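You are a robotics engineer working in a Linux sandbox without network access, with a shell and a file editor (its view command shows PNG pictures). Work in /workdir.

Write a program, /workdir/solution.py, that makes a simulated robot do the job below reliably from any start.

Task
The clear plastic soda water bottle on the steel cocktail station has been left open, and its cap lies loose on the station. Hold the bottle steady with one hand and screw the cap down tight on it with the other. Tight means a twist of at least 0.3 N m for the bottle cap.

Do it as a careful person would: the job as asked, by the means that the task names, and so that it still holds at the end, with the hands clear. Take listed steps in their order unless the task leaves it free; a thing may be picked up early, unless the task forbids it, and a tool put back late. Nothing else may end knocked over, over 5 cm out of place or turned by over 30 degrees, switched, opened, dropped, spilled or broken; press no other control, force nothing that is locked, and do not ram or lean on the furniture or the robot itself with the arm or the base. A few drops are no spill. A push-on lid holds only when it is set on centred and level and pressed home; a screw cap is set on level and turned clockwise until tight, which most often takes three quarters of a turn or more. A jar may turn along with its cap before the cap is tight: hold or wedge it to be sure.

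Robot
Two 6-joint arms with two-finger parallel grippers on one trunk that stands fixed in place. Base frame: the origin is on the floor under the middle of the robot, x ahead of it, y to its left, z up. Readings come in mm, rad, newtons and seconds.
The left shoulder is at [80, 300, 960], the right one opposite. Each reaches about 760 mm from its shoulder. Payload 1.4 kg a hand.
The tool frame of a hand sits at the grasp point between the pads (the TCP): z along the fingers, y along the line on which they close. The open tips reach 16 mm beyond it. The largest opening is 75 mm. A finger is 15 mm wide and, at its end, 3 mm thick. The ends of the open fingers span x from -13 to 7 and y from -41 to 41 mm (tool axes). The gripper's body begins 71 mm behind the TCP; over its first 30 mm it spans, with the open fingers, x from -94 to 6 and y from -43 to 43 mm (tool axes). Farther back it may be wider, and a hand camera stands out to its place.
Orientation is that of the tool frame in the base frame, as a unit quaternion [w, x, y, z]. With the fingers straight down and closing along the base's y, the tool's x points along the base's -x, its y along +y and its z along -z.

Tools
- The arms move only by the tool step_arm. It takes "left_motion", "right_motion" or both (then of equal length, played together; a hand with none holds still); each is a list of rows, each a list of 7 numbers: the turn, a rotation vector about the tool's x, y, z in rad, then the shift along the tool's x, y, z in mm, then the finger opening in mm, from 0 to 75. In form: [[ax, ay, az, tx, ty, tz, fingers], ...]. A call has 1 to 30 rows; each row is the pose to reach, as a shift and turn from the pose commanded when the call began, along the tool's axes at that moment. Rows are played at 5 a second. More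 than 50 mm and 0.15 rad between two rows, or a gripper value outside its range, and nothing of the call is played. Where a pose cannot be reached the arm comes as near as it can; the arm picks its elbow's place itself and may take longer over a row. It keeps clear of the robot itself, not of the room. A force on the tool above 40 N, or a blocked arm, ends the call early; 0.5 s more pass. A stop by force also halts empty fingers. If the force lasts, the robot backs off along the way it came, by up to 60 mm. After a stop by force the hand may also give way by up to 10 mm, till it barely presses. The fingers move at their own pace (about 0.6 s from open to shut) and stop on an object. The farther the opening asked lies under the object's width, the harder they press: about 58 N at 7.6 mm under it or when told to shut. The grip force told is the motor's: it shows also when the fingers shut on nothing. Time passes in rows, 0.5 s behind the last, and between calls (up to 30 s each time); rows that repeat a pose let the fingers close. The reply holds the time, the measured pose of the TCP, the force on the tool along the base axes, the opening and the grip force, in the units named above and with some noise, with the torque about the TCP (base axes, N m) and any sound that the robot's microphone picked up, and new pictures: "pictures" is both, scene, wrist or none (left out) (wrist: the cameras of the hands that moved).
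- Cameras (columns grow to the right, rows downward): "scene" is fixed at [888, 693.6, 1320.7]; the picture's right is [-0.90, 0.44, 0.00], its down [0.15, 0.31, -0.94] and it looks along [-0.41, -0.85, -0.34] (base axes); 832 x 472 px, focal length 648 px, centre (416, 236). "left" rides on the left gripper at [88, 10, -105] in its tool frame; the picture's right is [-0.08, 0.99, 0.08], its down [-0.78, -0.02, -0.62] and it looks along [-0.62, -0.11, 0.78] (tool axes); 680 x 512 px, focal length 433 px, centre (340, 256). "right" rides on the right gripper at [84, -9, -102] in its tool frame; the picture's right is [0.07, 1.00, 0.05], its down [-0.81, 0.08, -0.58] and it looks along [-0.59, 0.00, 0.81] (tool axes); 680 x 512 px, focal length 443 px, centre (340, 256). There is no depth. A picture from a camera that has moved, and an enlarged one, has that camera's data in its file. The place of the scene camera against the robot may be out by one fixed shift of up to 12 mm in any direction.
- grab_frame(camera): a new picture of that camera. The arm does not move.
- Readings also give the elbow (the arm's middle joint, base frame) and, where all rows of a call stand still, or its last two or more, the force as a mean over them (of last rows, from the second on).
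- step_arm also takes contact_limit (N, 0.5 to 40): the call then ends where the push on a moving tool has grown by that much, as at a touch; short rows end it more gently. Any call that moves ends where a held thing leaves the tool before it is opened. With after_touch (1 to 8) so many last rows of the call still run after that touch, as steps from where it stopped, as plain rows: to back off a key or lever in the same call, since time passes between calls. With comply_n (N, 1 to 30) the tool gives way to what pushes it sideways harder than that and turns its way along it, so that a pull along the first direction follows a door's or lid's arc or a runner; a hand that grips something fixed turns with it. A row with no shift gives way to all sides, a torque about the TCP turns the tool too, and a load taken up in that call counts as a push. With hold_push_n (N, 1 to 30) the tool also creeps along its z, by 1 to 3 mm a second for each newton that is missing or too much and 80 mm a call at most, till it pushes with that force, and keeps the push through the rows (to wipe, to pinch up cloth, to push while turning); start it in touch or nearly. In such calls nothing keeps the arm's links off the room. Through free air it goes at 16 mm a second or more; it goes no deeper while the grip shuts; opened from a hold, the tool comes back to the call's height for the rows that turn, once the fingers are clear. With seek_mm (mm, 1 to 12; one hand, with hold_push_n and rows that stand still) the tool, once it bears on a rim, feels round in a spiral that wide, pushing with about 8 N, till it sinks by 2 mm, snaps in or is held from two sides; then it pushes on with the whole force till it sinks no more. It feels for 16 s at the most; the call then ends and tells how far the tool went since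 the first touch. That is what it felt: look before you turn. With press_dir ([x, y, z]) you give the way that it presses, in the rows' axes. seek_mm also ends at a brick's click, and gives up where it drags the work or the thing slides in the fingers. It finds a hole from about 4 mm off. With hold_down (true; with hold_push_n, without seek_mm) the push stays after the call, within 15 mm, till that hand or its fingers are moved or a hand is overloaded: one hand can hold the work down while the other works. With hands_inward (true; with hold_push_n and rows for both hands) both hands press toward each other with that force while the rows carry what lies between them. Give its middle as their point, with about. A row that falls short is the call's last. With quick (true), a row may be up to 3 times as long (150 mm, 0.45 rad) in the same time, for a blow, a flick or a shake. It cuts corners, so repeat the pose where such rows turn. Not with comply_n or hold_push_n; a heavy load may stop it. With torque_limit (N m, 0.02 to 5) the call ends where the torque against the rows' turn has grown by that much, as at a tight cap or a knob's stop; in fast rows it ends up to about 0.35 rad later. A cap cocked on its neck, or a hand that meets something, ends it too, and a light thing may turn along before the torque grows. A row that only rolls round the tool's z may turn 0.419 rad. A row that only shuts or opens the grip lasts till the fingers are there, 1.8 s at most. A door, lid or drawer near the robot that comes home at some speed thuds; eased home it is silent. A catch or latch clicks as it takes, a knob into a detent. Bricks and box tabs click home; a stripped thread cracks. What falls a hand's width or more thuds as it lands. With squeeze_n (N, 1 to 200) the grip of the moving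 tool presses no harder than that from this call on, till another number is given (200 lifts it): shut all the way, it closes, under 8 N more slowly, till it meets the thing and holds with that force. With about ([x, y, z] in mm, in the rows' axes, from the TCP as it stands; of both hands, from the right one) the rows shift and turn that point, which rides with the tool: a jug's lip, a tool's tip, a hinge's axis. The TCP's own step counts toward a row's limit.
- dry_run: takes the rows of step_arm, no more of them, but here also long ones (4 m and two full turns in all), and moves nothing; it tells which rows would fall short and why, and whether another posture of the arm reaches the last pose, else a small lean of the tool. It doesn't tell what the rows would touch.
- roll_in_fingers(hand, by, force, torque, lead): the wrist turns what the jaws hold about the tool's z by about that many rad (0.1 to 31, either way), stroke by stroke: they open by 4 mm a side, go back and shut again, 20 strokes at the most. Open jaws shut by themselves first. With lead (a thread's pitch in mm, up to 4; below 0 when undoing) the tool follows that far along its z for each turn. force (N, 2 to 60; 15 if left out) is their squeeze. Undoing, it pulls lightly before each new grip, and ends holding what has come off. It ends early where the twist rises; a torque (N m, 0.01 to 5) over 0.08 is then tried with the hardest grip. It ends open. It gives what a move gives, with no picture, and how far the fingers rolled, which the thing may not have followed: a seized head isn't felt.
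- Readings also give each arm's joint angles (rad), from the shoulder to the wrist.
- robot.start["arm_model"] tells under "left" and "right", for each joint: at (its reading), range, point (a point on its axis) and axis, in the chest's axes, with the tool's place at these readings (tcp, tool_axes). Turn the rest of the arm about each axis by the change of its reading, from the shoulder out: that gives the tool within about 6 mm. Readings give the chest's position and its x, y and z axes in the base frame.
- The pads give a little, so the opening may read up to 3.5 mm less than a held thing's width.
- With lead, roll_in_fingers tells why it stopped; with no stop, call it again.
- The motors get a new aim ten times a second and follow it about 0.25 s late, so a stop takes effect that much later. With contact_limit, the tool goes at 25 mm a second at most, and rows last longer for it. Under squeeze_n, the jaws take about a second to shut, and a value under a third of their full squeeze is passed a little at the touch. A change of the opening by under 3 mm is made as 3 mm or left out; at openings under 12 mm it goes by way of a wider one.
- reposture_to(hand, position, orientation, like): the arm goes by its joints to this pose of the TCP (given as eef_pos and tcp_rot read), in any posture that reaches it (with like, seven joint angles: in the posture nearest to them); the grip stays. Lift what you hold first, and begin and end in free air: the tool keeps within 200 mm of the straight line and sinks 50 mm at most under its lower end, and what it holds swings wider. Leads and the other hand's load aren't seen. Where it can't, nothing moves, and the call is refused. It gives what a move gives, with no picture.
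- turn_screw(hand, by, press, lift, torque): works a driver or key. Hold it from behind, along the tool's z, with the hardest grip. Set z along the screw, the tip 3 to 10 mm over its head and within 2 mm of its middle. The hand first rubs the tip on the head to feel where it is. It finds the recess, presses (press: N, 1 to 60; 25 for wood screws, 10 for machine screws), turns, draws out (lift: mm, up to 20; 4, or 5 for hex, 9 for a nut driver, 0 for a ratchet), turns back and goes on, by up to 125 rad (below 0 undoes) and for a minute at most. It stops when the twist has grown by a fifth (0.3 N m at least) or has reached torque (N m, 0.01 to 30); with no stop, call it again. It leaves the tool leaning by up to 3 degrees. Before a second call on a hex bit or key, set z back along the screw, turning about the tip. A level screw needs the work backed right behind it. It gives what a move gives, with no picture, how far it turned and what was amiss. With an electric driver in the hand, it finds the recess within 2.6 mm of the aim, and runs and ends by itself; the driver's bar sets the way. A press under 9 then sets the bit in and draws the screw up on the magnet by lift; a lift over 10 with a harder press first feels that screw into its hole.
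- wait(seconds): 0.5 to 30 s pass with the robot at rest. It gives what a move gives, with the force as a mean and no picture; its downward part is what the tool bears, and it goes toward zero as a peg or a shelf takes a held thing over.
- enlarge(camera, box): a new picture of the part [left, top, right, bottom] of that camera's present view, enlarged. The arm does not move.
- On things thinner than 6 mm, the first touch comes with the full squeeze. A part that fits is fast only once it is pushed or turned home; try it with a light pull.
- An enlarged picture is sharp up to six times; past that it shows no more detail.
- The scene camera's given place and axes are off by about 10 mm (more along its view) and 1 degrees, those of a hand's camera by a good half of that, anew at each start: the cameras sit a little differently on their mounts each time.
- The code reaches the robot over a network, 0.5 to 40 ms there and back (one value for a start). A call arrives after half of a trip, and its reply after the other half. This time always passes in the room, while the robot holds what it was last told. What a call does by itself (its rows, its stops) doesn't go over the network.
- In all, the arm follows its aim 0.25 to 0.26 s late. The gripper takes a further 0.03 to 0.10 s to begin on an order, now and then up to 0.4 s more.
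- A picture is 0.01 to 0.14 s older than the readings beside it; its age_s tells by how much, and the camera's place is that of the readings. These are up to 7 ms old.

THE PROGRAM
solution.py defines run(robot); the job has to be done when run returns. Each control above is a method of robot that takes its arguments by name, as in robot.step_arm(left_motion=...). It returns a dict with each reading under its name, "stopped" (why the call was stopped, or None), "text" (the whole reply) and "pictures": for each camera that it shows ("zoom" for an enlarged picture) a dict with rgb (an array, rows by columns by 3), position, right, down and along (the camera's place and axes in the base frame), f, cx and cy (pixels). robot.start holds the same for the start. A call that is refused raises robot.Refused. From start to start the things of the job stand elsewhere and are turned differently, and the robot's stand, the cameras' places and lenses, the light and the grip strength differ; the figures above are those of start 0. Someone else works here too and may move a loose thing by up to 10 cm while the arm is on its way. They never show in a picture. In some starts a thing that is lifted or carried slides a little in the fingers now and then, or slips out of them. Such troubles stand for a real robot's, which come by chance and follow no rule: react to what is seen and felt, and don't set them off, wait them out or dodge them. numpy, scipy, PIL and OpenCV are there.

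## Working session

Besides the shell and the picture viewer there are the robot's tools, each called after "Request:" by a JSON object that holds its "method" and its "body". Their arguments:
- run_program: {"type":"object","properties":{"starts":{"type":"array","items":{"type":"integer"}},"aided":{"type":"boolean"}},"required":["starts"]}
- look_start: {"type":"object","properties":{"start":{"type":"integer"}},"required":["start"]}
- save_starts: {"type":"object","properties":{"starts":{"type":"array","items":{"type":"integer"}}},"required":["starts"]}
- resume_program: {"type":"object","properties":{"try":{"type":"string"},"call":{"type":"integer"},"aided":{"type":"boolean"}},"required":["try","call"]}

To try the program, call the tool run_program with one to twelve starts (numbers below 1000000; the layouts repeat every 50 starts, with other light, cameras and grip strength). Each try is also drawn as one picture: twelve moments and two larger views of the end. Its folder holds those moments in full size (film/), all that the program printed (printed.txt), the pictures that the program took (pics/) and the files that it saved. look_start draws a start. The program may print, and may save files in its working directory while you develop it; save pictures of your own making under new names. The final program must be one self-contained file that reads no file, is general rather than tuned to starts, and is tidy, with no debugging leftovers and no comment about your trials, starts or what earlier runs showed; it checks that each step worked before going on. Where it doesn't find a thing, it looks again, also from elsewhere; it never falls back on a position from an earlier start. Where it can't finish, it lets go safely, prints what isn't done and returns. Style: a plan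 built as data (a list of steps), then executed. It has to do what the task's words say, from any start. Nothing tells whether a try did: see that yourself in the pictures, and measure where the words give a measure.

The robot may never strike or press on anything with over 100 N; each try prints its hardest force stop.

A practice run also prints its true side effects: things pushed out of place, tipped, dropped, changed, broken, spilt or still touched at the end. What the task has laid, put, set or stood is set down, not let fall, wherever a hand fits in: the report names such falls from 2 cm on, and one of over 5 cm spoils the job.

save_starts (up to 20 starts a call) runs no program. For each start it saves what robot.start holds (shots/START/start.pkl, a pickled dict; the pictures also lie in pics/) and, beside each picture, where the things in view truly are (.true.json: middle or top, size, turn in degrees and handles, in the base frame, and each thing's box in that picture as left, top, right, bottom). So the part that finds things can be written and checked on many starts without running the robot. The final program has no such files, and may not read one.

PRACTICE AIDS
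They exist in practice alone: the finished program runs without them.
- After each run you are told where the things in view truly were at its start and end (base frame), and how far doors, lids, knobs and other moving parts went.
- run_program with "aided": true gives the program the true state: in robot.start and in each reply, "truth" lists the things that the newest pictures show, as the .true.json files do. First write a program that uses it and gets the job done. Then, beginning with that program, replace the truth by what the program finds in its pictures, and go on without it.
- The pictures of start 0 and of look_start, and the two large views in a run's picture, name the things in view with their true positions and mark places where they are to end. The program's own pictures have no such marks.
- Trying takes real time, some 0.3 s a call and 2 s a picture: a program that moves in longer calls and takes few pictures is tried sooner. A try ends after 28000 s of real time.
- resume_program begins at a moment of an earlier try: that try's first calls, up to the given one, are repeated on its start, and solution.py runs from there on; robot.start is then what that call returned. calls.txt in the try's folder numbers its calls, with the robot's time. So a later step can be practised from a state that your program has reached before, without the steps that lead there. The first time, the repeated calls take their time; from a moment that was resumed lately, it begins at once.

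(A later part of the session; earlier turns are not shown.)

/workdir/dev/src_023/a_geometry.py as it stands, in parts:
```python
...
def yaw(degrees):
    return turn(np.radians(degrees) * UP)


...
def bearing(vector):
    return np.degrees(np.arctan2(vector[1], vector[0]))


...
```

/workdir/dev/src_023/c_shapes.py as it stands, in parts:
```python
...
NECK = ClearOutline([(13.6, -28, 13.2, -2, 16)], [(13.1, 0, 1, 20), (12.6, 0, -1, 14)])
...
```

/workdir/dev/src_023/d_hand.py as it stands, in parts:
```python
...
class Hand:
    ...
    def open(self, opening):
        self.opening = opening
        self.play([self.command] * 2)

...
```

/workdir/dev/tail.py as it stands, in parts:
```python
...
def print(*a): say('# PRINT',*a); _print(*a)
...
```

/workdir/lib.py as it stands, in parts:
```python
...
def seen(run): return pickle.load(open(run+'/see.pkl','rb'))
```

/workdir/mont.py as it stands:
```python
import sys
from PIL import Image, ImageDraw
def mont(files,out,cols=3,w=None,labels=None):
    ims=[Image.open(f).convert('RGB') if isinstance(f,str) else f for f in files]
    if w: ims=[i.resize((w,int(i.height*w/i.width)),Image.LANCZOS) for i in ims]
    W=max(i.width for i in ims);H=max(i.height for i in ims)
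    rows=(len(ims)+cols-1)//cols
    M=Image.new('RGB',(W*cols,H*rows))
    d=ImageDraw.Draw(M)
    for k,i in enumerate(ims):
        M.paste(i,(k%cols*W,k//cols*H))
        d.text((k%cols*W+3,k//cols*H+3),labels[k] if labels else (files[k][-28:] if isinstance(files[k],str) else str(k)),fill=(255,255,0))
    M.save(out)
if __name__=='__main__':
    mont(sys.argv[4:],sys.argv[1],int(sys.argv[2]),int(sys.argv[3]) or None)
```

```bash
cd /workdir && sed -n 1,420p src/e_job.py
```

```text
# ---------------------------------------------------------------- room to move

def lookout(hand, x, y, z, heading, tilt):
    mirror = 1 if hand.side == "left" else -1
    return Pose(np.array([x, mirror * y, z], float), attitude(mirror * heading, tilt))


def cap_grip(foot, heading, tilt):
    """The tool around a standing cap, with the fingertips just clear of the top."""
    lowest = 16 * np.cos(np.radians(tilt)) + 6.4 * np.sin(np.radians(tilt))
    back = 6 * np.cos(np.radians(tilt)) ** 2
    return Pose(foot + (lowest + 3) * UP - back * ahead(heading), attitude(heading, tilt))


def drawn_back(pose, back, up, tilt=90):
    """A tool pose drawn back the way it points and raised, with no more than this tilt."""
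    return Pose(pose.place - back * ahead(pose.heading()) + up * UP,
                attitude(pose.heading(), min(pose.tilt(), tilt)))


def best(options, lack):
    """The choice with the highest merit among (merit, choice) pairs."""
    options = list(options)
    if not options:
        raise Setback(lack)
    return max(options, key=lambda option: option[0])[1]


@dataclass(eq=False)
class Stand:
    """Where the bottle stands, and the heading of the hand that holds it."""
    foot: np.ndarray
    heading: float

    def grip(self, back=0.0):
        return Pose(self.foot + HOLD_HEIGHT * UP - (back - 3) * ahead(self.heading),
                    attitude(self.heading, HOLD_TILT))

    def overview(self):
        return Pose(self.foot + 150 * UP - 160 * ahead(self.heading), attitude(self.heading, 48))

    def way_to(self, other):
        """Stands on the way to another one. The hand swings on the left part of that way."""
        parts = np.linspace(0.2, 1, 5)
        swings = parts ** 2 if other.foot[1] > self.foot[1] else 1 - (1 - parts) ** 2
        return [Stand(self.foot + part * (other.foot - self.foot),
                      self.heading + swing * (other.heading - self.heading))
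                for part, swing in zip(parts, swings)]


class Station:
    """Where things are, and what room that leaves the hands. Choices come with their merits."""

    def __init__(self, capper, holder):
        self.capper, self.holder = capper, holder
        self.inward = self.edge = None
        self.home = self.stand = self.neighbour = self.cap = None

    def depth(self, points):
        return (points - self.edge) @ ahead(self.inward)

    def moved(self, place, left, depth):
        """A place shifted along the edge, and brought to a depth behind it."""
        return place + yaw(self.inward) @ [depth - self.depth(place), left, 0]

    def room(self, hand, pose, opening, bottle=None, other=None):
        """The least distance of a hand from the top, the bottles and the other hand."""
        fingers, rest = hand.hull(pose, opening)
        points = np.vstack([fingers, rest])
        gaps = [np.maximum(rest[:, 2] - self.edge[2] + 5, -self.depth(rest)).min()]
        for foot, height in ((self.neighbour, NEIGHBOUR_HEIGHT), (bottle, BOTTLE_HEIGHT)):
            if foot is not None:
                above, off = points[:, 2] - foot[2] - height, flat_distance(points, foot)
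                gaps += [np.maximum(above + 50, off - 30).min(), np.maximum(above, off - 19).min()]
        if other is not None:
            gaps.append(cdist(points, other).min() - 6)
        return min(gaps)

    def capper_room(self, poses, stand=None):
        stand = stand or self.stand
        other = np.vstack(self.holder.hull(stand.grip(), BOTTLE_WIDTH + 3))
        return min(self.room(self.capper, pose, CAP_OPENING, stand.foot, other) for pose in poses)

    def neck_headings(self, foot):
        """The headings, in clockwise order, from which the neck of a bottle can be reached."""
        top, headings = foot + (BOTTLE_HEIGHT - SEAT_DEPTH) * UP, []
        for heading in self.capper.heading_to(foot) + np.arange(STROKE / 2, -70, -STROKE_STEP):
            pose = cap_grip(top, heading, CAP_TILT)
            if (self.room(self.capper, pose, CAP_OPENING) > 12
                    and self.capper.reaches(pose + 45 * UP, spare=12, bend=0.66)):
                headings.append(heading)
        return headings

    @staticmethod
    def stroke(headings, stand):
        """Those of the headings at the neck that make one stroke clear of the holding hand."""
        clear = [heading for heading in headings if heading < stand.heading - HANDS_APART]
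        return clear[:int(STROKE / STROKE_STEP) + 1]

    def bottle_grips(self, foot):
        """Stands at which the bottle can be taken."""
        natural, headings = self.holder.heading_to(foot), self.neck_headings(foot)
        for swing in span(50, 5):
            stand = Stand(foot, natural + swing)
            way = [stand.grip(back) for back in (0, 35, 70)]
            room = min(self.room(self.holder, pose, OPEN) for pose in way)
            if room > 3 and all(map(self.holder.reaches, way)):
                strokes = 40 / max(len(self.stroke(headings, stand)), 2)
                yield min(room, 18) - 0.1 * abs(swing) - 0.4 * strokes, stand

    def cap_grips(self, foot, tilts, least, stand=None):
        """Headings and tilts at which a cap can be taken with so much room."""
        natural = self.capper.heading_to(foot)
        for tilt in tilts:
            for swing in span(60, 6):
                pose = cap_grip(foot, natural + swing, tilt)
                room = self.capper_room([pose, pose + 30 * UP], stand)
                if room > least and self.capper.reaches(pose):
                    yield min(room, 20) - 0.1 * abs(swing), (natural + swing, tilt)

    def cap_spots(self, heading, tilt):
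        """Places near the edge to which the cap can be drawn."""
        start = cap_grip(self.cap, heading, tilt)
        for left in span(140, 20):
            spot = self.moved(self.cap, left, 58)
            end = cap_grip(spot, heading, tilt)
            room = self.capper_room([pose + 4 * UP for pose in start.way_to(end, 15, 1)])
            if room > -3 and self.capper.reaches(end) and any(self.cap_grips(spot, [CAP_TILT], 18)):
                yield min(room, 12) - 0.03 * abs(left), spot

    def ways_up(self, start):
        """Ways on which the cap can rise past the bottle to the height of the neck."""
        for left in (0, 20, 40, 60):
            low = start + left * ahead(self.inward + 90)
            high = low + (BOTTLE_HEIGHT + 5) * UP
            yield min(self.capper_room(low.way_to(high, 25, 1)), 12) - 0.01 * left, [start, low, high]

    def can_slide(self, stand, past):
        """Whether the held bottle can be slid to a stand, past the things at these places."""
        def room(at):
            gaps = [flat_distance(at.foot, place) - 58 for place in past if place is not None]
            return min(gaps + [self.room(self.holder, at.grip(), BOTTLE_WIDTH)])

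        least = min(room(self.stand) - 1, 10)
        return all(room(at) > least for at in self.stand.way_to(stand)) \
            and self.holder.reaches(stand.grip())

    def places(self, lefts):
        """Places for the bottle, safely behind the edge, with the upset of sliding it there."""
        depth = self.depth(self.home.foot)
        yield 0, self.home.foot
        for left in lefts:
            for deep in {max(depth, 45), np.clip(depth, 45, 65)}:
                foot = self.moved(self.home.foot, left, deep)
                yield 4 + 0.4 * flat_distance(foot, self.home.foot), foot

    def roomy_stands(self):
        """Stands that leave room to take the cap."""
        for upset, foot in self.places((-25, -50, -80, -120, -160)):
            stand = Stand(foot, self.home.heading)
            if self.can_slide(stand, [self.neighbour, self.cap]):
                for merit, _ in self.cap_grips(self.cap, STEEP_TILTS, 0, stand):
                    yield 3 * min(merit, 14) - upset, stand

    def work_stands(self):
        """Stands, and strokes there, with which the cap can be turned."""
        for upset, foot in self.places((0, 20, 40, 60, 80, 110, 140, 180, 230)):
            headings = self.neck_headings(foot)
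            for swing in range(-24, 61, 12):
                stand = Stand(foot, self.home.heading + swing)
                stroke = self.stroke(headings, stand)
                if len(stroke) > 2 and self.can_slide(stand, [self.neighbour]):
                    yield -1400 / np.ptp(stroke) - upset - 0.3 * abs(swing), (stand, stroke)


# ---------------------------------------------------------------- the job

class Job:
    """The steps of the job. Each raises Setback where it does not get its result."""

    def __init__(self, robot):
        readings = dict(robot.start)
        self.capper, self.holder = Hand(robot, "left", readings), Hand(robot, "right", readings)
        self.station = Station(self.capper, self.holder)
        self.views, self.lookouts = {}, cycle([OTHER_LOOKOUTS, LOOKOUTS])
        self.room_heading = self.bottle = None
        self.held = self.way_up = self.cap_stand = None
        self.stroke = self.heading = self.neck = self.seat = None
        self.turned = 0.0

    # What has been achieved

    def calibrated(self):
        return self.room_heading is not None

    def bottle_held(self):
        return self.holder.holds(BOTTLE_WIDTH)

    def cap_taken(self):
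        return self.cap_seated() or self.capper.holds(CAP_WIDTH)

    def cap_lifted(self):
        return self.cap_taken() and self.way_up is not None

    def cap_seated(self):
        return self.seat is not None

    def check_grips(self):
        if not self.bottle_held():
            raise Setback("the bottle has left the fingers")
        if not self.capper.holds(CAP_WIDTH):
            raise Setback("the cap has left the fingers")

    # Looking

    def calibrate(self):
        headings = []
        for hand in (self.holder, self.capper):
            self.views[hand], heading = hand.calibrate([lookout(hand, *at) for at in LOOKOUTS])
            headings.append(heading)
            hand.move(lookout(hand, *REST))
        self.room_heading = np.degrees(np.angle(np.exp(4j * np.radians(headings)).sum())) / 4

    def look_around(self, hand):
        """Views of the station: those not yet used, else new ones from other places."""
        if hand in self.views:
            return self.views.pop(hand)
        views = []
        for place in next(self.lookouts):
            hand.move(lookout(hand, *place))
            views.append(hand.look())
        hand.move(lookout(hand, *REST))
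        return views

    def find(self, views, outline, name):
        level, doubt = (790, 50) if self.station.edge is None else (self.station.edge[2], 5)
        foot, score = outline.search(views, np.array([590, 0, level]), (220, 400, doubt))
        if score < SEEN:
            raise Setback(f"the {name} is not to be seen")
        return foot

    def sight(self, hand, outline, foot, name, reach=25):
        """Check from close by that a thing still stands there, and place it more exactly."""
        views = [hand.look()]
        found, score = outline.search(views, foot, (reach, reach, 6), 2.0)
        _, elsewhere = outline.search(views, foot, (112, 112, 0), 4.0)
        if score < max(SEEN, elsewhere - 0.05) or flat_distance(found, foot) > reach:
            raise Setback(f"the {name} is no longer where it was")
        return found

    # The bottle

    def find_bottle(self):
        station, views = self.station, self.look_around(self.holder)
        self.bottle = self.find(views, BOTTLE, "open bottle")
        if station.edge is None:
            self.match_hands()
            station.inward, station.edge = front_edge(views + self.views[self.capper], self.bottle,
                                                      self.room_heading)
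        beside = self.bottle + 220 * ahead(station.inward - 90)
        foot, score = STILL_WATER.search(views, beside, (170, 170, 5))
        if score > 0.7 * SEEN and flat_distance(foot, self.bottle) > 50:
            station.neighbour = foot

    def match_hands(self):
        """Shift the cap's hand so that both hands see the bottle in the same place."""
        twin, score = BOTTLE.search(self.views[self.capper], self.bottle, (25, 25, 15))
        if score > SEEN and flat_distance(twin, self.bottle) < 25:
            self.capper.shift += self.bottle - twin
            for view in self.views[self.capper]:
                view.position += self.bottle - twin

    def stand_off(self, stand):
        poses = [stand.grip(back) for back in (90, 80, 70)]
        return next(filter(self.holder.reaches, poses), poses[-1])

    def hold_bottle(self):
        hand, station = self.holder, self.station
        stand = best(station.bottle_grips(self.bottle), "there is no room to take the bottle")
        hand.move(stand.overview())
        stand.foot = self.sight(hand, BOTTLE, stand.foot, "bottle")
        station.home = station.stand = stand
        hand.move(self.stand_off(stand))
        hand.settle(stand.grip(65), within=3)
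        stand.foot[:2] = self.sight(hand, BOTTLE, stand.foot, "bottle", 15)[:2]
        hand.settle(stand.grip(42), within=2)
        hand.settle(stand.grip())
        hand.shut(HOLD_SQUEEZE)
        if not self.bottle_held():
            raise Setback("the fingers missed the bottle")

    def slide_bottle(self, stand):
        now = self.station.stand
        if flat_distance(stand.foot, now.foot) > 1 or stand.heading != now.heading:
            for self.station.stand in now.way_to(stand):
                self.holder.move(self.station.stand.grip(), speed=25)
            self.holder.settle(stand.grip(), speed=25, within=2.5)

    def release_bottle(self):
        """Open little by little, so that the bottle settles without rocking, and draw back."""
        hand, stand = self.holder, self.station.stand
        if self.bottle_held():
            for opening in hand.read("opening") + 3.2 * np.arange(1, 5):
                hand.open(opening)
        hand.open(OPEN)
        if stand is not None:
            hand.move(self.stand_off(stand), stand.overview(), speed=60)
        self.station.stand = None
        hand.move(lookout(hand, *REST))

    # Taking the cap

    def find_cap(self):
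        self.station.cap = self.find(self.look_around(self.capper), CAP, "cap")
        self.way_up = None

    def make_room(self):
        station = self.station
        if not any(station.cap_grips(station.cap, STEEP_TILTS + [CAP_TILT], 10)):
            stands = [*station.roomy_stands(), (-np.inf, station.stand)]
            self.slide_bottle(best(stands, "the bottle cannot be slid aside"))

    def sight_cap(self, heading):
        hand, station = self.capper, self.station
        hand.open(CAP_OPENING)
        for distance in (120, 50):
            grips = [cap_grip(station.cap, heading, tilt) for tilt in (45, 50, 55)]
            poses = [grip + -(distance + more) * grip.axes[:, 2]
                     for more in (0, 25, 50, 75) for grip in grips]
            hand.move(next(filter(hand.reaches, poses), poses[-1]))
            station.cap = self.sight(hand, CAP, station.cap, "cap")

    def grip_cap(self, heading, tilt):
        hand, foot = self.capper, self.station.cap
        pose = cap_grip(foot, heading, tilt)
        hand.move(drawn_back(pose, 35, 30, 70))
        hand.settle(pose + 12 * UP, within=2.5)
        hand.settle(pose, speed=25)
        self.held = hand.pose().inverse() @ Pose(foot, yaw(heading))
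        self.held.place[1] = 0
        hand.shut(CAP_SQUEEZE)
        if not hand.holds(CAP_WIDTH):
            raise Setback("the fingers missed the cap")

    def leave_cap(self):
        """Open the cap's hand and draw it back the way it points."""
        hand = self.capper
        hand.open(CAP_OPENING)
        hand.move(drawn_back(hand.goal, 25, 12, 76), drawn_back(hand.goal, 60, 40, 66), speed=60)
        self.held = None

    def fetch_cap(self):
        """Draw the cap so near the edge that the camera of a level hand hangs beyond it."""
        hand, station = self.capper, self.station
        if any(station.cap_grips(station.cap, [CAP_TILT], 12)):
            return
        heading, tilt = best(station.cap_grips(station.cap, STEEP_TILTS, 0),
                             "there is no room to take the cap")
        self.sight_cap(heading)
        spot = best(station.cap_spots(heading, tilt), "there is no free place for the cap")
        self.grip_cap(heading, tilt)
        try:
            end = cap_grip(spot, heading, tilt)
            hand.move(hand.goal + 6 * UP, end + 6 * UP, end + -2 * UP, speed=50)
            self.check_grips()
            station.cap = self.held_cap().place
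        finally:
            self.leave_cap()

    def take_cap(self):
        heading, tilt = best(self.station.cap_grips(self.station.cap, [CAP_TILT], 6),
                             "there is no room to take the cap")
        self.sight_cap(heading)
        self.grip_cap(heading, tilt)

    def lift_cap(self):
        way = best(self.station.ways_up(self.capper.goal + 25 * UP), "there is no way up")
        self.way_up, self.cap_stand = [self.capper.goal] + way, self.station.stand
        self.capper.move(*way, speed=80)
        self.check_grips()

    # Screwing it on

    def held_cap(self):
        return self.capper.pose() @ self.held

    def over(self, place):
        """The tool's pose, at the present heading, that has the held cap upright at a place."""
        swing = self.heading + 90 - bearing(self.held.axes[1])
        return Pose(place, yaw(swing)) @ self.held.inverse()

    def carry_cap(self):
        station = self.station
        stand, self.stroke = best(station.work_stands(), "the neck is out of reach")
        self.slide_bottle(stand)
        self.neck = stand.foot + BOTTLE_HEIGHT * UP
        self.heading = np.clip(stand.heading - CLEAR_VIEW, self.stroke[-1], self.stroke[0])
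        self.capper.move(self.over(self.neck + 35 * UP), speed=80)
        self.check_grips()

    def measure(self, outline, view, guess, aside, deep):
        found, score = outline.measure(view, guess, aside, deep)
        if score < SEEN:
            raise Setback("cap and neck are not to be seen together")
        return found

    def cap_offset(self, resting=False):
        """Look how far the neck is from under the held cap.

        A cap that rests on the rim tells the neck's height, and with it its distance.
        """
        view, cap = self.capper.look_closely(self.neck), self.held_cap().place
        neck = self.measure(NECK, view, Pose(self.neck, np.eye(3)), 5, 0).place
        self.neck[:2], ray = neck[:2], neck - view.position
        neck += resting * ray * np.clip(cap[2] - neck[2], -3, 3) / ray[2]
        return (neck - cap) * [1, 1, 0]

    def aim_cap(self):
```

```bash
cd /workdir && sed -n 420,900p src/e_job.py; cat dev/tail.py; cat mk.sh
```

```text
    def aim_cap(self):
        """Bring the cap level and centred just over the neck, by what the hand's camera sees."""
        hand = self.capper
        for height, aside, deep in ((24, 20, 20), (12, 7, 6)):
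            hand.settle(self.over(self.neck + height * UP), speed=30, within=2)
            view = hand.look_closely(self.neck + 0.4 * height * UP)
            cap = self.measure(CAP_FROM_BELOW, view, self.held_cap(), aside, deep)
            self.held = hand.pose().inverse() @ cap
            self.neck = self.measure(NECK, view, Pose(self.neck, np.eye(3)), aside, deep).place
        hand.settle(self.over(self.neck + 6 * UP), speed=15, within=2)
        for _ in range(5):
            offset = self.cap_offset()
            if np.linalg.norm(offset) < 1.2:
                break
            hand.move(hand.goal + 0.7 * offset)
        self.check_grips()

    def sunk(self):
        return self.neck[2] - self.held_cap().place[2]

    def seat_cap(self):
        hand = self.capper
        hand.move(hand.goal + -17 * UP, speed=8)
        for _ in range(16):
            if self.sunk() > 4:
                break
            hand.move(hand.goal + (0.7 * self.cap_offset(resting=True) - 0.3 * UP))
        else:
            raise Setback("the cap stays on the rim of the neck")
        hand.move(hand.goal + -SEAT_DEPTH * UP, speed=12)
        self.check_grips()
        if self.sunk() < SEAT_DEPTH - 5:
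            raise Setback("the cap does not go down on the neck")
        self.seat, self.turned = self.held_cap().place, 0.0

    def twist(self):
        """The twist between cap and bottle, as both wrists feel it."""
        return (self.capper.read("ft_torque")[2] - self.holder.read("ft_torque")[2]) / 2

    def turn_cap(self):
        """Make one clockwise stroke, and take the strain off again. Gives the highest twist."""
        hand, twist = self.capper, 0.0
        while self.heading > self.stroke[-1] + 1 and twist < TIGHT:
            step = min(STROKE_STEP / (1 if twist < SNUG else 2.5), self.heading - self.stroke[-1])
            self.heading, self.turned = self.heading - step, self.turned + step
            hand.move(self.over(self.seat - 4 * UP))
            twist = max(twist, self.twist())
        if twist > SNUG / 2:
            self.heading += hand.pose().heading() - hand.goal.heading()
            hand.move(self.over(self.seat))
        return twist

    def grip_anew(self):
        hand, self.heading = self.capper, self.stroke[0]
        hand.open(CAP_OPENING)
        hand.settle(self.over(self.seat), within=2)
        hand.shut(CAP_SQUEEZE)

    def tighten(self):
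        snug_strokes = 0
        while self.turned < 900:
            if self.turned or self.heading < self.stroke[-2]:
                self.grip_anew()
            self.check_grips()
            twist = self.turn_cap()
            snug_strokes = snug_strokes + 1 if twist > SNUG else 0
            if twist >= TIGHT or snug_strokes == 3:
                return
        raise Setback("the cap turns without getting tight")

    # Getting clear

    def withdraw_capper(self):
        if self.held is not None:
            self.leave_cap()
        self.capper.move(lookout(self.capper, *REST))

    def raise_cap(self):
        """Bring a cap that is still carried back to the height at which it clears the neck."""
        hand = self.capper
        hand.move(hand.goal + (self.way_up[-1].place[2] - hand.goal.place[2]) * UP, speed=30)

    def recover(self):
        """After a setback, take empty hands away, and a carried cap off the neck."""
        if not self.cap_taken():
            self.withdraw_capper()
        elif self.cap_lifted() and not self.cap_seated():
            self.raise_cap()
        if not self.bottle_held():
            self.release_bottle()

    def release_cap(self):
        """Let go of the cap: on the neck, or else where it was taken."""
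        if self.cap_lifted() and not self.cap_seated():
            self.raise_cap()
            self.capper.move(self.way_up[-1], speed=80)
            self.slide_bottle(self.cap_stand)
            self.capper.move(*reversed(self.way_up), speed=60)
        self.withdraw_capper()

    def return_bottle(self):
        if self.bottle_held():
            past = [self.station.neighbour, None if self.cap_seated() else self.station.cap]
            if self.cap_seated() or self.station.can_slide(self.station.home, past):
                self.slide_bottle(self.station.home)


# ---------------------------------------------------------------- the plan

@dataclass
class Step:
    """A step is left out where `done` tells that its result is there already."""
    aim: str
    action: Callable
    done: Callable = None


PLAN = [
    Step("calibrate the hands", Job.calibrate, Job.calibrated),
    Step("find the open bottle", Job.find_bottle, Job.bottle_held),
    Step("hold the bottle", Job.hold_bottle, Job.bottle_held),
    Step("find the cap", Job.find_cap, Job.cap_taken),
    Step("make room beside the cap", Job.make_room, Job.cap_taken),
    Step("draw the cap near the edge", Job.fetch_cap, Job.cap_taken),
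    Step("take the cap", Job.take_cap, Job.cap_taken),
    Step("lift the cap", Job.lift_cap, Job.cap_lifted),
    Step("carry the cap to the bottle", Job.carry_cap, Job.cap_seated),
    Step("aim the cap at the neck", Job.aim_cap, Job.cap_seated),
    Step("set the cap on the neck", Job.seat_cap, Job.cap_seated),
    Step("screw the cap tight", Job.tighten),
]
RECOVERY = [Step("get ready for another attempt", Job.recover)]
ENDING = [
    Step("let go of the cap", Job.release_cap),
    Step("slide the bottle back to its place", Job.return_bottle),
    Step("let go of the bottle", Job.release_bottle),
]


def perform(robot, job, step):
    """Whether a step got its result."""
    try:
        if not (step.done and step.done(job)):
            step.action(job)
    except (Setback, robot.Refused) as setback:
        print(f"Could not {step.aim}: {setback}.")
        return False
    return True


def run(robot):
    job = Job(robot)
    attempts = [PLAN] + [RECOVERY + PLAN] * RETRIES
    finished = any(all(perform(robot, job, step) for step in steps) for steps in attempts)
    cleared = all([perform(robot, job, step) for step in ENDING])
    print("The cap is screwed on tight." if finished else "Not done: the cap is not on tight.")
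    if not cleared:
        print("Not done: the hands may not be clear.")

# ---- dev logging (not part of the final program)
import pickle, traceback, time, sys
np.set_printoptions(precision=1,suppress=True,linewidth=250)
_T=[]; _S=[]; _J={}; _TR={}
def say(*a): _T.append(' '.join(str(x) for x in a))
def _where():
    f=sys._getframe(); n=[]
    while f:
        if isinstance(f.f_locals.get('self'),Job): n.append(f.f_code.co_name)
        f=f.f_back
    return n[0] if n else ''
def _truth(r):
    if 'truth' not in r: return
    t=r['truth']; t=t['things'] if isinstance(t,dict) else t
    oth=[x['centre'][:2] for x in t if x['name'].endswith('bottle') and not x['name'].startswith('soda')]
    _TR.setdefault('oth',[]); _TR['oth']+= [o for o in oth if o not in _TR['oth']]
    for x in t:
        if x['name']=='soda water bottle': _TR['B']=x
        if x['name']=='still water bottle': _TR['S']=x
        if x['name']=='bottle cap' and x['centre'][1]>-330 and all(np.hypot(*np.subtract(o,x['centre'][:2]))>8 for o in _TR['oth']): _TR['C']=x
def _tr(): return ' '.join(f"{k}{np.array(_TR[k]['centre'])} y{_TR[k]['yaw']:.0f} t{_TR[k]['tilt']:.0f}" for k in 'BC' if k in _TR)
class _Proxy:
    def __init__(s,robot): s._r=robot; s.start=robot.start; s.Refused=robot.Refused; s.n=0; _truth(robot.start)
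    def __getattr__(s,name):
        def call(**kw):
            r=getattr(s._r,name)(**kw); s.n+=1; _truth(r); j=_J.get('job')
            if name=='step_arm' and j:
                h=j.capper if 'left_motion' in kw else j.holder; h.readings.update(r); p=h.pose()
                ex=[(k,v) for k,v in r.items() if not k.startswith(('left_','right_','chest','left joints','right joints')) and k not in('stopped','clock','text','pictures','truth')]
                w=_where().replace('turn_cap','tighten'); g=''
                if w in('seat_cap','tighten','aim_cap') and j.neck is not None and j.held is not None: g=f' rel{(j.capper.pose()@j.held).place-j.neck} T{r["left_ft_torque"][2]}/{r["right_ft_torque"][2]}'
                say(f"{s.n} {w} {h.side[0]} t{r['clock']:.0f} p{np.round(p.place)} e{p.place-h.goal.place} r{np.degrees(turn_vector(p.axes@h.goal.axes.T))} o{h.read('opening')}{g}",_tr(),r['stopped'] or '',ex or '')
            return r
        return call
def _name(o): return [k for k,v in globals().items() if v is o][0]
def _pack(v): return (cv2.imencode('.png',v.rgb)[1],v.focal,v.centre,v.position.copy(),v.axes.copy(),np.packbits(v.free>0))
def _wrap(cls,name,fn):
    old=getattr(cls,name)
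    def new(*a,**k):
        t=time.time(); r=old(*a,**k); fn(a,r,time.time()-t); return r
    setattr(cls,name,new)
def _s(a,r,t):
    n=_name(a[0]); k={'CAP':'C','BOTTLE':'B','STILL_WATER':'S'}.get(n); tr=_TR.get(k)
    tr=tr and np.r_[tr['centre'][:2],tr['foot_top_z'][0]]
    say(f'# {len(_S)} search {n} v{len(a[1])} {r[0]} s{r[1]:.2f} moved{r[0]-a[2] if len(a[1])==1 else ""} err{r[0]-tr if tr is not None else ""} {t:.1f}s'); _S.append((n,[_pack(v) for v in a[1]],[np.copy(x) for x in a[2:]],(r[0].copy(),r[1]),tr))
def _m(a,r,t):
    n=_name(a[0]); j=_J['job']; x=''
    if n=='NECK':
        x=f' rel{r[0].place-j.held_cap().place}'
        if 'C' in _TR and 'B' in _TR: x+=f" true{np.subtract(_TR['B']['centre'],_TR['C']['centre'])+[0,0,128.5]} t{_TR['B']['tilt']:.0f}/{_TR['C']['tilt']:.0f}"
    say(f'# {len(_S)} {n[:5]} lean{np.degrees(r[0].axes[:2,2])} s{r[1]:.2f} moved{r[0].place-a[2].place}{x}'); _S.append((n,[_pack(a[1])],(a[2].place,a[2].axes,*a[3:]),(r[0].place,r[0].axes,r[1]),dict(_TR,cap=j.held_cap().place)))
_wrap(Outline,'search',lambda a,r,t: _s(a,r,t) if a[3][0]!=112 else (flat_distance(r[0],_S[-1][3][0])>4 and say('# RIVAL',r))); _wrap(Outline,'measure',_m)
_wrap(Job,'__init__',lambda a,r,t:_J.update(job=a[0]))
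_wrap(Hand,'calibrate',lambda a,r,t:say('# cal',a[0].side,np.degrees(a[0].offsets[3:]),a[0].shift,'lens',a[0].lens,'room %.1f'%r[1]))
_best=best
def best(o,l):
    t=time.time(); o=list(o); say('#b',l[-12:],len(o),max(o,key=lambda x:x[0]) if o else '','%.1fs'%(time.time()-t)); return _best(o,l)
_fe=front_edge
def front_edge(v,b,h):
    r=_fe(v,b,h); say('# edge %.1f'%r[0],r[1],'depth %.0f'%flat_distance(r[1],b)); return r
_print=print
def print(*a): say('# PRINT',*a); _print(*a)
_run=run
def run(robot):
    try: _run(_Proxy(robot))
    except Exception: say('# CRASH',traceback.format_exc()); _print(traceback.format_exc()[-400:])
    finally:
        open('log.txt','w').write('\n'.join(_T).replace('np.float64','')+'\n'); pickle.dump(_S,open('see.pkl','wb'))
cd /workdir; cat src/*.py dev/tail.py > solution.py; python3 -c "import solution"
```

```bash
cd /workdir; ls runs | tail -5; ls shots | wc -l; cat rep.py st.py vm.py ed.py
```

```text
023_start220
023_start222
023_start224
023_start225
023_start226
40
import sys,glob,re,collections
# rep.py RUN [pattern] : compact report
pat=sys.argv[2] if len(sys.argv)>2 else 'PRINT|CRASH'
for f in sorted(glob.glob(f'/workdir/runs/{sys.argv[1]}/log.txt' if 'start' in sys.argv[1] else f'/workdir/runs/{sys.argv[1]}*/log.txt')):
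    L=open(f).read().split('\n'); c=collections.Counter(l.split()[1] for l in L if l[:1].isdigit())
    tw=[re.search(r' T(\S+)',l).group(1) for l in L if ' tighten ' in l and ' T' in l]
    print('==',f.split('/')[-2],'seat',c['seat_cap'],'tighten',c['tighten'],'slide',c['slide_bottle'],'tw',*tw[-4:])
    for l in L:
        if re.search(pat,l): print(re.sub(r'\s+',' ',re.sub(r'\.(?=[ \]])|,|array|(?<=\.\d\d)\d+','',l)).replace('[ ','[').replace(' ]',']')[:int(sys.argv[3]) if len(sys.argv)>3 else 160])
import sys,glob,re,numpy as np,collections
D=collections.defaultdict(list)
for f in sorted(sum([glob.glob(f'/workdir/runs/{a}*/log.txt') for a in sys.argv[1:]],[])):
    n=f.split('/')[-2].replace('start',''); first=set(); tilt=0
    for l in open(f):
        m=re.match(r'# \d+ (search \w+ v\d|NECK|CAP_F).* s(-?\d\.\d+)',l)
        if m: D[m.group(1)].append((float(m.group(2)),n))
        m=re.match(r'# \d+ (NECK|CAP_F) lean\[(.*?)\].*moved\[(.*?)\]',l)
        if m and m.group(1) not in first:
            first.add(m.group(1)); D['-move '+m.group(1)].append((-np.linalg.norm(np.fromstring(m.group(3),sep=' ')),n)); D['-lean '+m.group(1)].append((-np.linalg.norm(np.fromstring(m.group(2),sep=' ')),n))
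        m=re.search(r' B\[.*?\] y\S+ t(\d+)',l)
        if m: tilt=max(tilt,int(m.group(1)))
    D['-tilt'].append((-tilt,n))
for k,v in D.items():
    v.sort(); print(k,'med %.2f'%v[len(v)//2][0],*['%.2f@%s'%x for x in v[:4]])
from lib import *
# vm.py run:idx,idx ... -> overlay montage
ims=[];lab=[]
for a in sys.argv[2:]:
    run,idx=a.split(':'); S=seen('runs/'+run)
    for i in (map(int,idx.split(',')) if idx else [i for i,s in enumerate(S) if s[0]=='NECK']):
        n,vs,args,res,tr=S[i]
        for pv in vs:
            v=unpack(pv); O=globals()[n]
            if len(res)==3:
                it=[(O.pixels(v,res[0],res[1])[0],(255,0,0))]
                if n=='NECK' and S[i-1][0]=='CAP_FROM_BELOW': it.append((CAP_FROM_BELOW.pixels(v,*S[i-1][3][:2])[0],(0,255,0)))
            else: it=[(O.pixels(v,res[0])[0],(255,0,0))]
            ims.append(draw(v,it)); lab.append(f'{run}:{i}')
c=int(sys.argv[1]); mont(ims,'pics/m.png',c,min(680,1560//c),lab)
def sub(f,a,b,n=1):
    p='/workdir/'+(f if '/' in f else 'src/'+[x for x in __import__('os').listdir('/workdir/src') if x.startswith(f)][0]); s=open(p).read()
    assert s.count(a)>=1,('missing',a[:60]); assert n==0 or s.count(a)==n,('count',s.count(a),a[:60])
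    open(p,'w').write(s.replace(a,b))
def between(f,a,b,new):
    p='/workdir/'+(f if '/' in f else 'src/'+[x for x in __import__('os').listdir('/workdir/src') if x.startswith(f)][0]); s=open(p).read()
    i=s.index(a); j=s.index(b,i+1) if b else len(s)
    open(p,'w').write(s[:i]+new+s[j:])
```

```bash
cd /workdir && cat > re.py.txt <<'E'
E
rm re.py.txt; cat > relerr.py <<'E'
import sys,glob,re,numpy as np
np.set_printoptions(precision=1,suppress=True,linewidth=200)
from lib import *
A=[]
for d in sorted(sum([glob.glob(f'/workdir/runs/{a}*') for a in sys.argv[1:]],[])):
    try: S=seen(d)
    except Exception: continue
    E=[]
    for l in open(d+'/log.txt'):
        m=re.match(r'# (\d+) NECK.* rel\[(.*?)\] true\[(.*?)\]',l)
        if m:
            i=int(m.group(1)); e=np.fromstring(m.group(2),sep=' ')-np.fromstring(m.group(3),sep=' ')
            r=S[i][3][0]-S[i][1][0][3]; E.append(e@yaw(bearing(r)))
    if len(E)>2: A.append(np.r_[E[0],E[1],E[2]]); print(d[-12:],*E[:3],len(E))
A=np.array(A); print(A.mean(0)); print(A.std(0))
E
python3 relerr.py 021
```

```text
021_start114 [-0.4  0.7  0. ] [0.8 1.1 1. ] [0.7 1.7 1.3] 5
021_start117 [0.4 0.6 0.2] [0.8 0.3 0.8] [0.5 0.9 0.2] 3
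021_start118 [ 2.3  0.2 -0.1] [ 2.4 -0.3  0.3] [ 2.6 -0.5  1.1] 6
021_start121 [1.9 0.1 1.4] [2.3 0.5 1.2] [1.5 0.8 0.7] 4
021_start123 [-4.2 -0.1 -0.8] [-4.3  0.8 -0.9] [-4.4  0.3 -1.1] 5
021_start128 [-2.9 -0.1 -1.1] [-2.5 -0.4 -1.5] [-3.5  0.  -1.2] 5
021_start131 [0.6 0.5 0.4] [ 0.5  1.  -0.3] [0.5 0.2 0.2] 3
021_start132 [ 1.3 -0.2  0.9] [-0.2  0.8  0. ] [0.2 0.3 0.5] 3
021_start136 [0.3 0.1 0.4] [-1.6  1.  -1.8] [-2.9  0.9 -1.5] 3
021_start138 [-0.2 -0.7  0.7] [-3.5 -0.4 -1.1] [-3.8  0.  -1.1] 3
021_start139 [0.7 0.3 1.5] [0.  0.7 0.4] [-1.4  0.7  0.5] 3
/021_start80 [-3.5  1.1 -1.1] [-2.5  0.6 -0.9] [-2.   0.2 -0.4] 3
[-0.3  0.2  0.2 -0.7  0.5 -0.2 -1.   0.5 -0.1]
[2.  0.5 0.8 2.1 0.5 1.  2.2 0.5 0.9]
```

```bash
cd /workdir && python3 rep.py 023_start213 'NECK|CAP_F|seat_cap|PRINT' 130 | cut -c1-130 | head -64
```

```text
== 023_start213 seat 21 tighten 39 slide 12 tw 0.06/-0.15 0.51/-0.41 0.64/-0.48 0.16/-0.18
# 10 CAP_F lean[0.1 -0.9] s0.67 moved[-3.3 2 0.5]
# 11 NECK lean[-0.4 -0.3] s0.62 moved[-6.5 7.2 4.8] rel[-2.9 5.4 -18.3]
# 12 CAP_F lean[0.1 -1.2] s0.58 moved[3.1 -1.3 1.3]
# 13 NECK lean[-0.4 0.1] s0.65 moved[0.9 1.4 -0.7] rel[-1.9 3 -13.3]
# 14 NECK lean[-1.3 0.9] s0.73 moved[-0 1.4 1.4] rel[-0.5 1.4 -3.9]
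# 15 NECK lean[-1.5 1] s0.68 moved[-0.5 0.5 1.3] rel[-1.1 0.7 -4.2]
# 16 NECK lean[-2 0.7] s0.65 moved[-0.4 0.1 0.8] rel[-0.6 0.3 -5]
82 seat_cap l t133 p[622 -44 1028] e[2.3 -0.6 12.4] r[-1.3 -1.8 0] o34.3 rel[2.5 -1.4 1.4] T0.04/-0.05 
# 17 NECK lean[-1.8 1.1] s0.70 moved[0.2 -0.5 -0.6] rel[-2.3 0.9 -2]
84 seat_cap l t134 p[622 -44 1028] e[2.2 -0.7 12.6] r[-1.2 -1.8 -0] o34.3 rel[2.6 -1.4 1.3] T0.02/-0.09 
# 18 NECK lean[-2.3 1.2] s0.67 moved[0 -0.4 -0.2] rel[-2.6 1.1 -1.5]
86 seat_cap l t136 p[622 -45 1028] e[2 -1 12.8] r[-1.1 -1.7 -0.1] o34.3 rel[2.1 -1.6 1.2] T0.04/0.02 
# 19 NECK lean[-2.2 1.1] s0.69 moved[-0.2 -0.6 -0.2] rel[-2.4 1 -1.4]
88 seat_cap l t137 p[622 -45 1028] e[2.4 -0.9 13.4] r[-1.4 -1.9 -0.1] o34.3 rel[2.5 -1.1 1.5] T0.07/-0.01 
# 20 NECK lean[-2.5 1.3] s0.67 moved[-0.1 -0.4 -0.1] rel[-2.6 0.7 -1.6]
90 seat_cap l t138 p[621 -46 1028] e[1.5 -2.3 13.5] r[-1.4 -1.9 -0.3] o34.3 rel[1.4 -2.5 1.3] T-0.02/-0.01 
# 21 NECK lean[-2.3 1.2] s0.66 moved[-1 -1.4 0.4] rel[-2.5 1.1 -0.9]
92 seat_cap l t140 p[621 -47 1029] e[2.1 -2.7 14.5] r[-1.4 -2 -0.3] o34.3 rel[2.3 -1.3 2] T-0.02/0.06 
# 22 NECK lean[-2.5 1.2] s0.65 moved[-0.4 -0.1 0.5] rel[-2.7 1.2 -1.4]
94 seat_cap l t141 p[621 -47 1029] e[2.6 -2.7 14.8] r[-1.4 -2 -0.3] o34.3 rel[2.7 -1.2 2] T-0.04/0.01 
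# 23 NECK lean[-2.8 1] s0.63 moved[-0.2 0 0.4] rel[-3 1.2 -1.6]
96 seat_cap l t142 p[621 -47 1029] e[3.2 -2.6 15.1] r[-1.4 -2.1 -0.3] o34.3 rel[3.1 -1.3 2] T0.0/0.0 
# 24 NECK lean[-2.9 1.3] s0.66 moved[-0 0.2 0.2] rel[-3.1 1.5 -1.7]
98 seat_cap l t144 p[620 -46 1029] e[2.6 -2 15.5] r[-1.4 -2.1 -0.3] o34.3 rel[2.1 -0.9 2.1] T-0.07/0.06 
# 25 NECK lean[-2.8 1.1] s0.65 moved[-0.5 0 0.8] rel[-2.6 0.9 -1.3]
100 seat_cap l t145 p[619 -46 1029] e[2.9 -1.5 15.7] r[-1.5 -2.2 -0.2] o34.3 rel[2.3 -0.5 2] T-0.04/-0.01 
# 26 NECK lean[-2.9 1.5] s0.64 moved[-0.3 0.3 0.7] rel[-2.6 0.9 -1.3]
102 seat_cap l t146 p[619 -46 1029] e[3.4 -1.4 16] r[-1.5 -2.2 -0.2] o34.3 rel[2.6 -0.9 2] T-0.08/0.03 
# 27 NECK lean[-3 1.6] s0.63 moved[-0.2 0.2 0.5] rel[-2.9 1 -1.5]
104 seat_cap l t147 p[619 -46 1029] e[4 -1.2 16.3] r[-1.5 -2.2 -0.2] o34.3 rel[2.9 -1 2] T-0.03/0.02 
# 28 NECK lean[-3.2 1.6] s0.62 moved[-0.2 0.1 0.3] rel[-3 1.1 -1.6]
106 seat_cap l t148 p[619 -45 1029] e[3.9 -0.5 16.5] r[-1.5 -2.1 -0.1] o34.3 rel[2.4 -0.6 1.9] T-0.07/0.04 
# 29 NECK lean[-2.7 1.4] s0.64 moved[-0.1 0.1 0.3] rel[-2.5 0.7 -1.6]
108 seat_cap l t150 p[619 -45 1028] e[4.1 -0.1 16.4] r[-1.7 -2.4 -0.1] o34.3 rel[2.6 -0.8 1.4] T-0.02/0.01 
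# 30 NECK lean[-2.7 1.5] s0.63 moved[-0 -0.2 -0.1] rel[-2.7 0.6 -1.6]
110 seat_cap l t151 p[619 -45 1028] e[4.2 0.1 16.5] r[-1.7 -2.4 0.2] o34.3 rel[2.5 -0.9 1.3] T-0.05/0.0 
# 31 NECK lean[-2.8 1.7] s0.59 moved[0.1 -0 -0.2] rel[-2.3 0.8 -1.5]
112 seat_cap l t152 p[619 -45 1028] e[4.5 0.4 16.6] r[-1.7 -2.4 0.2] o34.3 rel[2.4 -0.7 1.1] T-0.09/-0.01 
# 32 NECK lean[-2.6 1.5] s0.61 moved[0.2 -0.1 -0.3] rel[-2.3 0.6 -1.3]
114 seat_cap l t154 p[619 -45 1028] e[4.6 0.7 16.8] r[-2 -3 0.2] o34.3 rel[2.2 -0.7 1] T0.01/0.03 
# PRINT Could not set the cap on the neck: the cap stays on the rim of the neck.
# 33 CAP_F lean[-0.1 1.2] s0.62 moved[-2.9 1.2 -1.1]
# 34 NECK lean[-0.4 0.3] s0.62 moved[-7.5 8 5.1] rel[-4.4 6.4 -16.5]
# 35 CAP_F lean[1.2 1] s0.57 moved[3.9 -1.7 2.3]
# 36 NECK lean[-0.8 0.4] s0.65 moved[-0.1 1 0.7] rel[-4 3.5 -15.3]
# 37 NECK lean[-1.5 1.1] s0.68 moved[-0.7 -0.9 0.2] rel[-1.9 -0.1 -4.5]
# 38 NECK lean[-0.9 1] s0.68 moved[0.2 0.2 -0] rel[-0.3 -0.6 -7]
128 seat_cap l t179 p[618 -45 1028] e[1.6 -0.9 11.8] r[-1.4 -1.6 -0.2] o34.3 rel[1.1 -0.5 0.8] T-0.01/0.04 
# 39 NECK lean[-1 0.4] s0.73 moved[0.3 -1 -1.4] rel[-0.8 -0.5 -2.2]
130 seat_cap l t180 p[619 -45 1028] e[1 0.2 12] r[-1.3 -1.4 -0.2] o34.3 rel[1.9 -0.1 0.7] T-0.02/-0.03 
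# 40 NECK lean[-0.9 0.2] s0.66 moved[0.5 -0.5 -1.2] rel[-1.4 -0.4 -2]
132 seat_cap l t181 p[621 -47 1022] e[1.5 0.5 5.9] r[-0.9 -0.9 -0.1] o34.3 rel[2.8 -0.7 -5.7] T-0.07/0.01 
133 seat_cap l t183 p[620 -47 1013] e[0.9 -0 11.9] r[-1 -0.6 -0] o34.3 rel[2.1 -1.3 -14.7] T-0.07/0.0 
# PRINT The cap is screwed on tight.
```

```bash
cd /workdir && python3 rep.py 021 'XXX' ; python3 rep.py 023 'XXX'; for s in 123 138 128; do python3 rep.py 021_start$s 'NECK|seat_cap' 190 | sed -E 's/ p\[[^]]*\]//; s/ r\[[^]]*\]//; s/ T\S+//' | tail -n +5 | head -14; done
```

```text
== 021_start114 seat 2 tighten 71 slide 22 tw 0.5/-0.44 0.58/-0.49 0.7/-0.55 0.1/-0.13
== 021_start117 seat 2 tighten 59 slide 0 tw 0.01/0.02 0.56/-0.49 0.96/-0.76 0.07/-0.05
== 021_start118 seat 3 tighten 77 slide 17 tw 0.02/0.03 0.46/-0.42 0.61/-0.5 0.1/-0.2
== 021_start121 seat 2 tighten 77 slide 0 tw -0.11/0.1 0.5/-0.52 0.64/-0.62 0.03/-0.16
== 021_start123 seat 2 tighten 64 slide 16 tw -0.14/-0.03 0.54/-0.45 0.71/-0.55 0.09/-0.14
== 021_start128 seat 3 tighten 67 slide 14 tw 0.3/-0.25 0.56/-0.46 0.82/-0.66 0.36/-0.27
== 021_start131 seat 2 tighten 63 slide 15 tw 0.5/-0.46 0.64/-0.45 0.77/-0.69 0.03/-0.09
== 021_start132 seat 2 tighten 64 slide 15 tw -0.04/-0.09 0.04/-0.02 0.64/-0.49 -0.05/0.03
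== 021_start136 seat 2 tighten 64 slide 23 tw 0.03/-0.05 0.53/-0.48 1.08/-0.82 0.27/-0.31
== 021_start138 seat 2 tighten 69 slide 15 tw 0.06/-0.06 0.56/-0.51 1.25/-1.13 0.18/-0.17
== 021_start139 seat 2 tighten 67 slide 15 tw 0.02/-0.12 0.59/-0.44 0.93/-0.76 0.08/-0.09
== 021_start80 seat 2 tighten 67 slide 15 tw 0.55/-0.43 0.57/-0.44 0.92/-0.75 0.22/-0.24
== 023_start205 seat 2 tighten 42 slide 15 tw 0.47/-0.34 0.56/-0.41 0.66/-0.44 0.04/-0.07
== 023_start207 seat 2 tighten 46 slide 14 tw 0.42/-0.39 0.62/-0.44 0.63/-0.47 0.0/-0.08
== 023_start210 seat 2 tighten 43 slide 14 tw 0.56/-0.47 0.5/-0.51 0.5/-0.64 0.22/-0.21
== 023_start212 seat 2 tighten 41 slide 16 tw 0.6/-0.48 0.6/-0.48 0.63/-0.51 0.05/-0.07
== 023_start213 seat 21 tighten 39 slide 12 tw 0.06/-0.15 0.51/-0.41 0.64/-0.48 0.16/-0.18
== 023_start215 seat 4 tighten 41 slide 14 tw 0.55/-0.45 0.56/-0.45 0.61/-0.54 0.07/-0.09
== 023_start219 seat 4 tighten 42 slide 14 tw 0.48/-0.44 0.57/-0.51 0.72/-0.54 0.0/-0.07
== 023_start220 seat 8 tighten 42 slide 13 tw 0.56/-0.47 0.58/-0.42 0.88/-0.85 0.17/-0.17
== 023_start222 seat 2 tighten 43 slide 13 tw 0.56/-0.46 0.59/-0.45 0.65/-0.58 0.07/-0.1
== 023_start224 seat 2 tighten 41 slide 13 tw 0.57/-0.48 0.57/-0.45 0.87/-0.7 0.06/-0.1
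== 023_start225 seat 2 tighten 42 slide 13 tw 0.56/-0.5 0.6/-0.48 0.63/-0.54 0.08/-0.08
== 023_start226 seat 2 tighten 41 slide 22 tw 0.5/-0.43 0.54/-0.45 0.59/-0.53 0.1/-0.04
# 13 NECK lean[0.2 -0.6] s0.62 moved[-0.2 -2.2 -1.5] rel[1.1 -2.1 -7.9] true[4 -4 -7.5] t1/0
# 14 NECK lean[0.3 0.1] s0.65 moved[0.2 -0.1 -0.6] rel[-0.2 -0.7 -3.4] true[2 -2 -2.5] t1/0
65 seat_cap l t111 e[-0.4 -1.9 1.2] o35.6 rel[0.4 -0.9 -9.8] B[643 -71 907] y-117 t1 C[641 -69 1027] y45 t1 
66 seat_cap l t113 e[-0 -1.6 8.5] o35.6 rel[1 -0.6 -17.6] B[641 -70 907] y-115 t1 C[640 -68 1020] y45 t1 
57 seat_cap l t100 e[1.6 -0.1 5.1] o34.1 rel[1.7 -0.2 -5.9] B[600 -128 906] y115 t0 C[598 -127 1028] y95 t2 
58 seat_cap l t103 e[1.8 -1 10.3] o34.1 rel[2 -1.1 -15.8] B[599 -128 907] y116 t0 C[598 -127 1020] y95 t1 
# 13 NECK lean[-1.2 0.6] s0.64 moved[0.2 0.3 -0] rel[0.3 1.2 -7.8] true[3 0 -6.5] t0/0
60 seat_cap l t104 e[1.4 0.1 11.1] o34.2 rel[0.9 -1.4 0.2] B[615 -60 903] y33 t0 C[613 -60 1031] y-2 t2 
# 14 NECK lean[-1 0.7] s0.66 moved[0.2 -0.5 -0.8] rel[-0.7 0.9 -0.9] true[2 0 0.5] t0/2
62 seat_cap l t105 e[1.2 0.1 7.2] o34.2 rel[1 -0.9 -4.1] B[615 -60 903] y33 t0 C[613 -60 1027] y-2 t1 
63 seat_cap l t107 e[1.5 0.5 11] o34.2 rel[1.4 -0.4 -15.3] B[614 -59 903] y31 t0 C[614 -59 1016] y-2 t0 
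```

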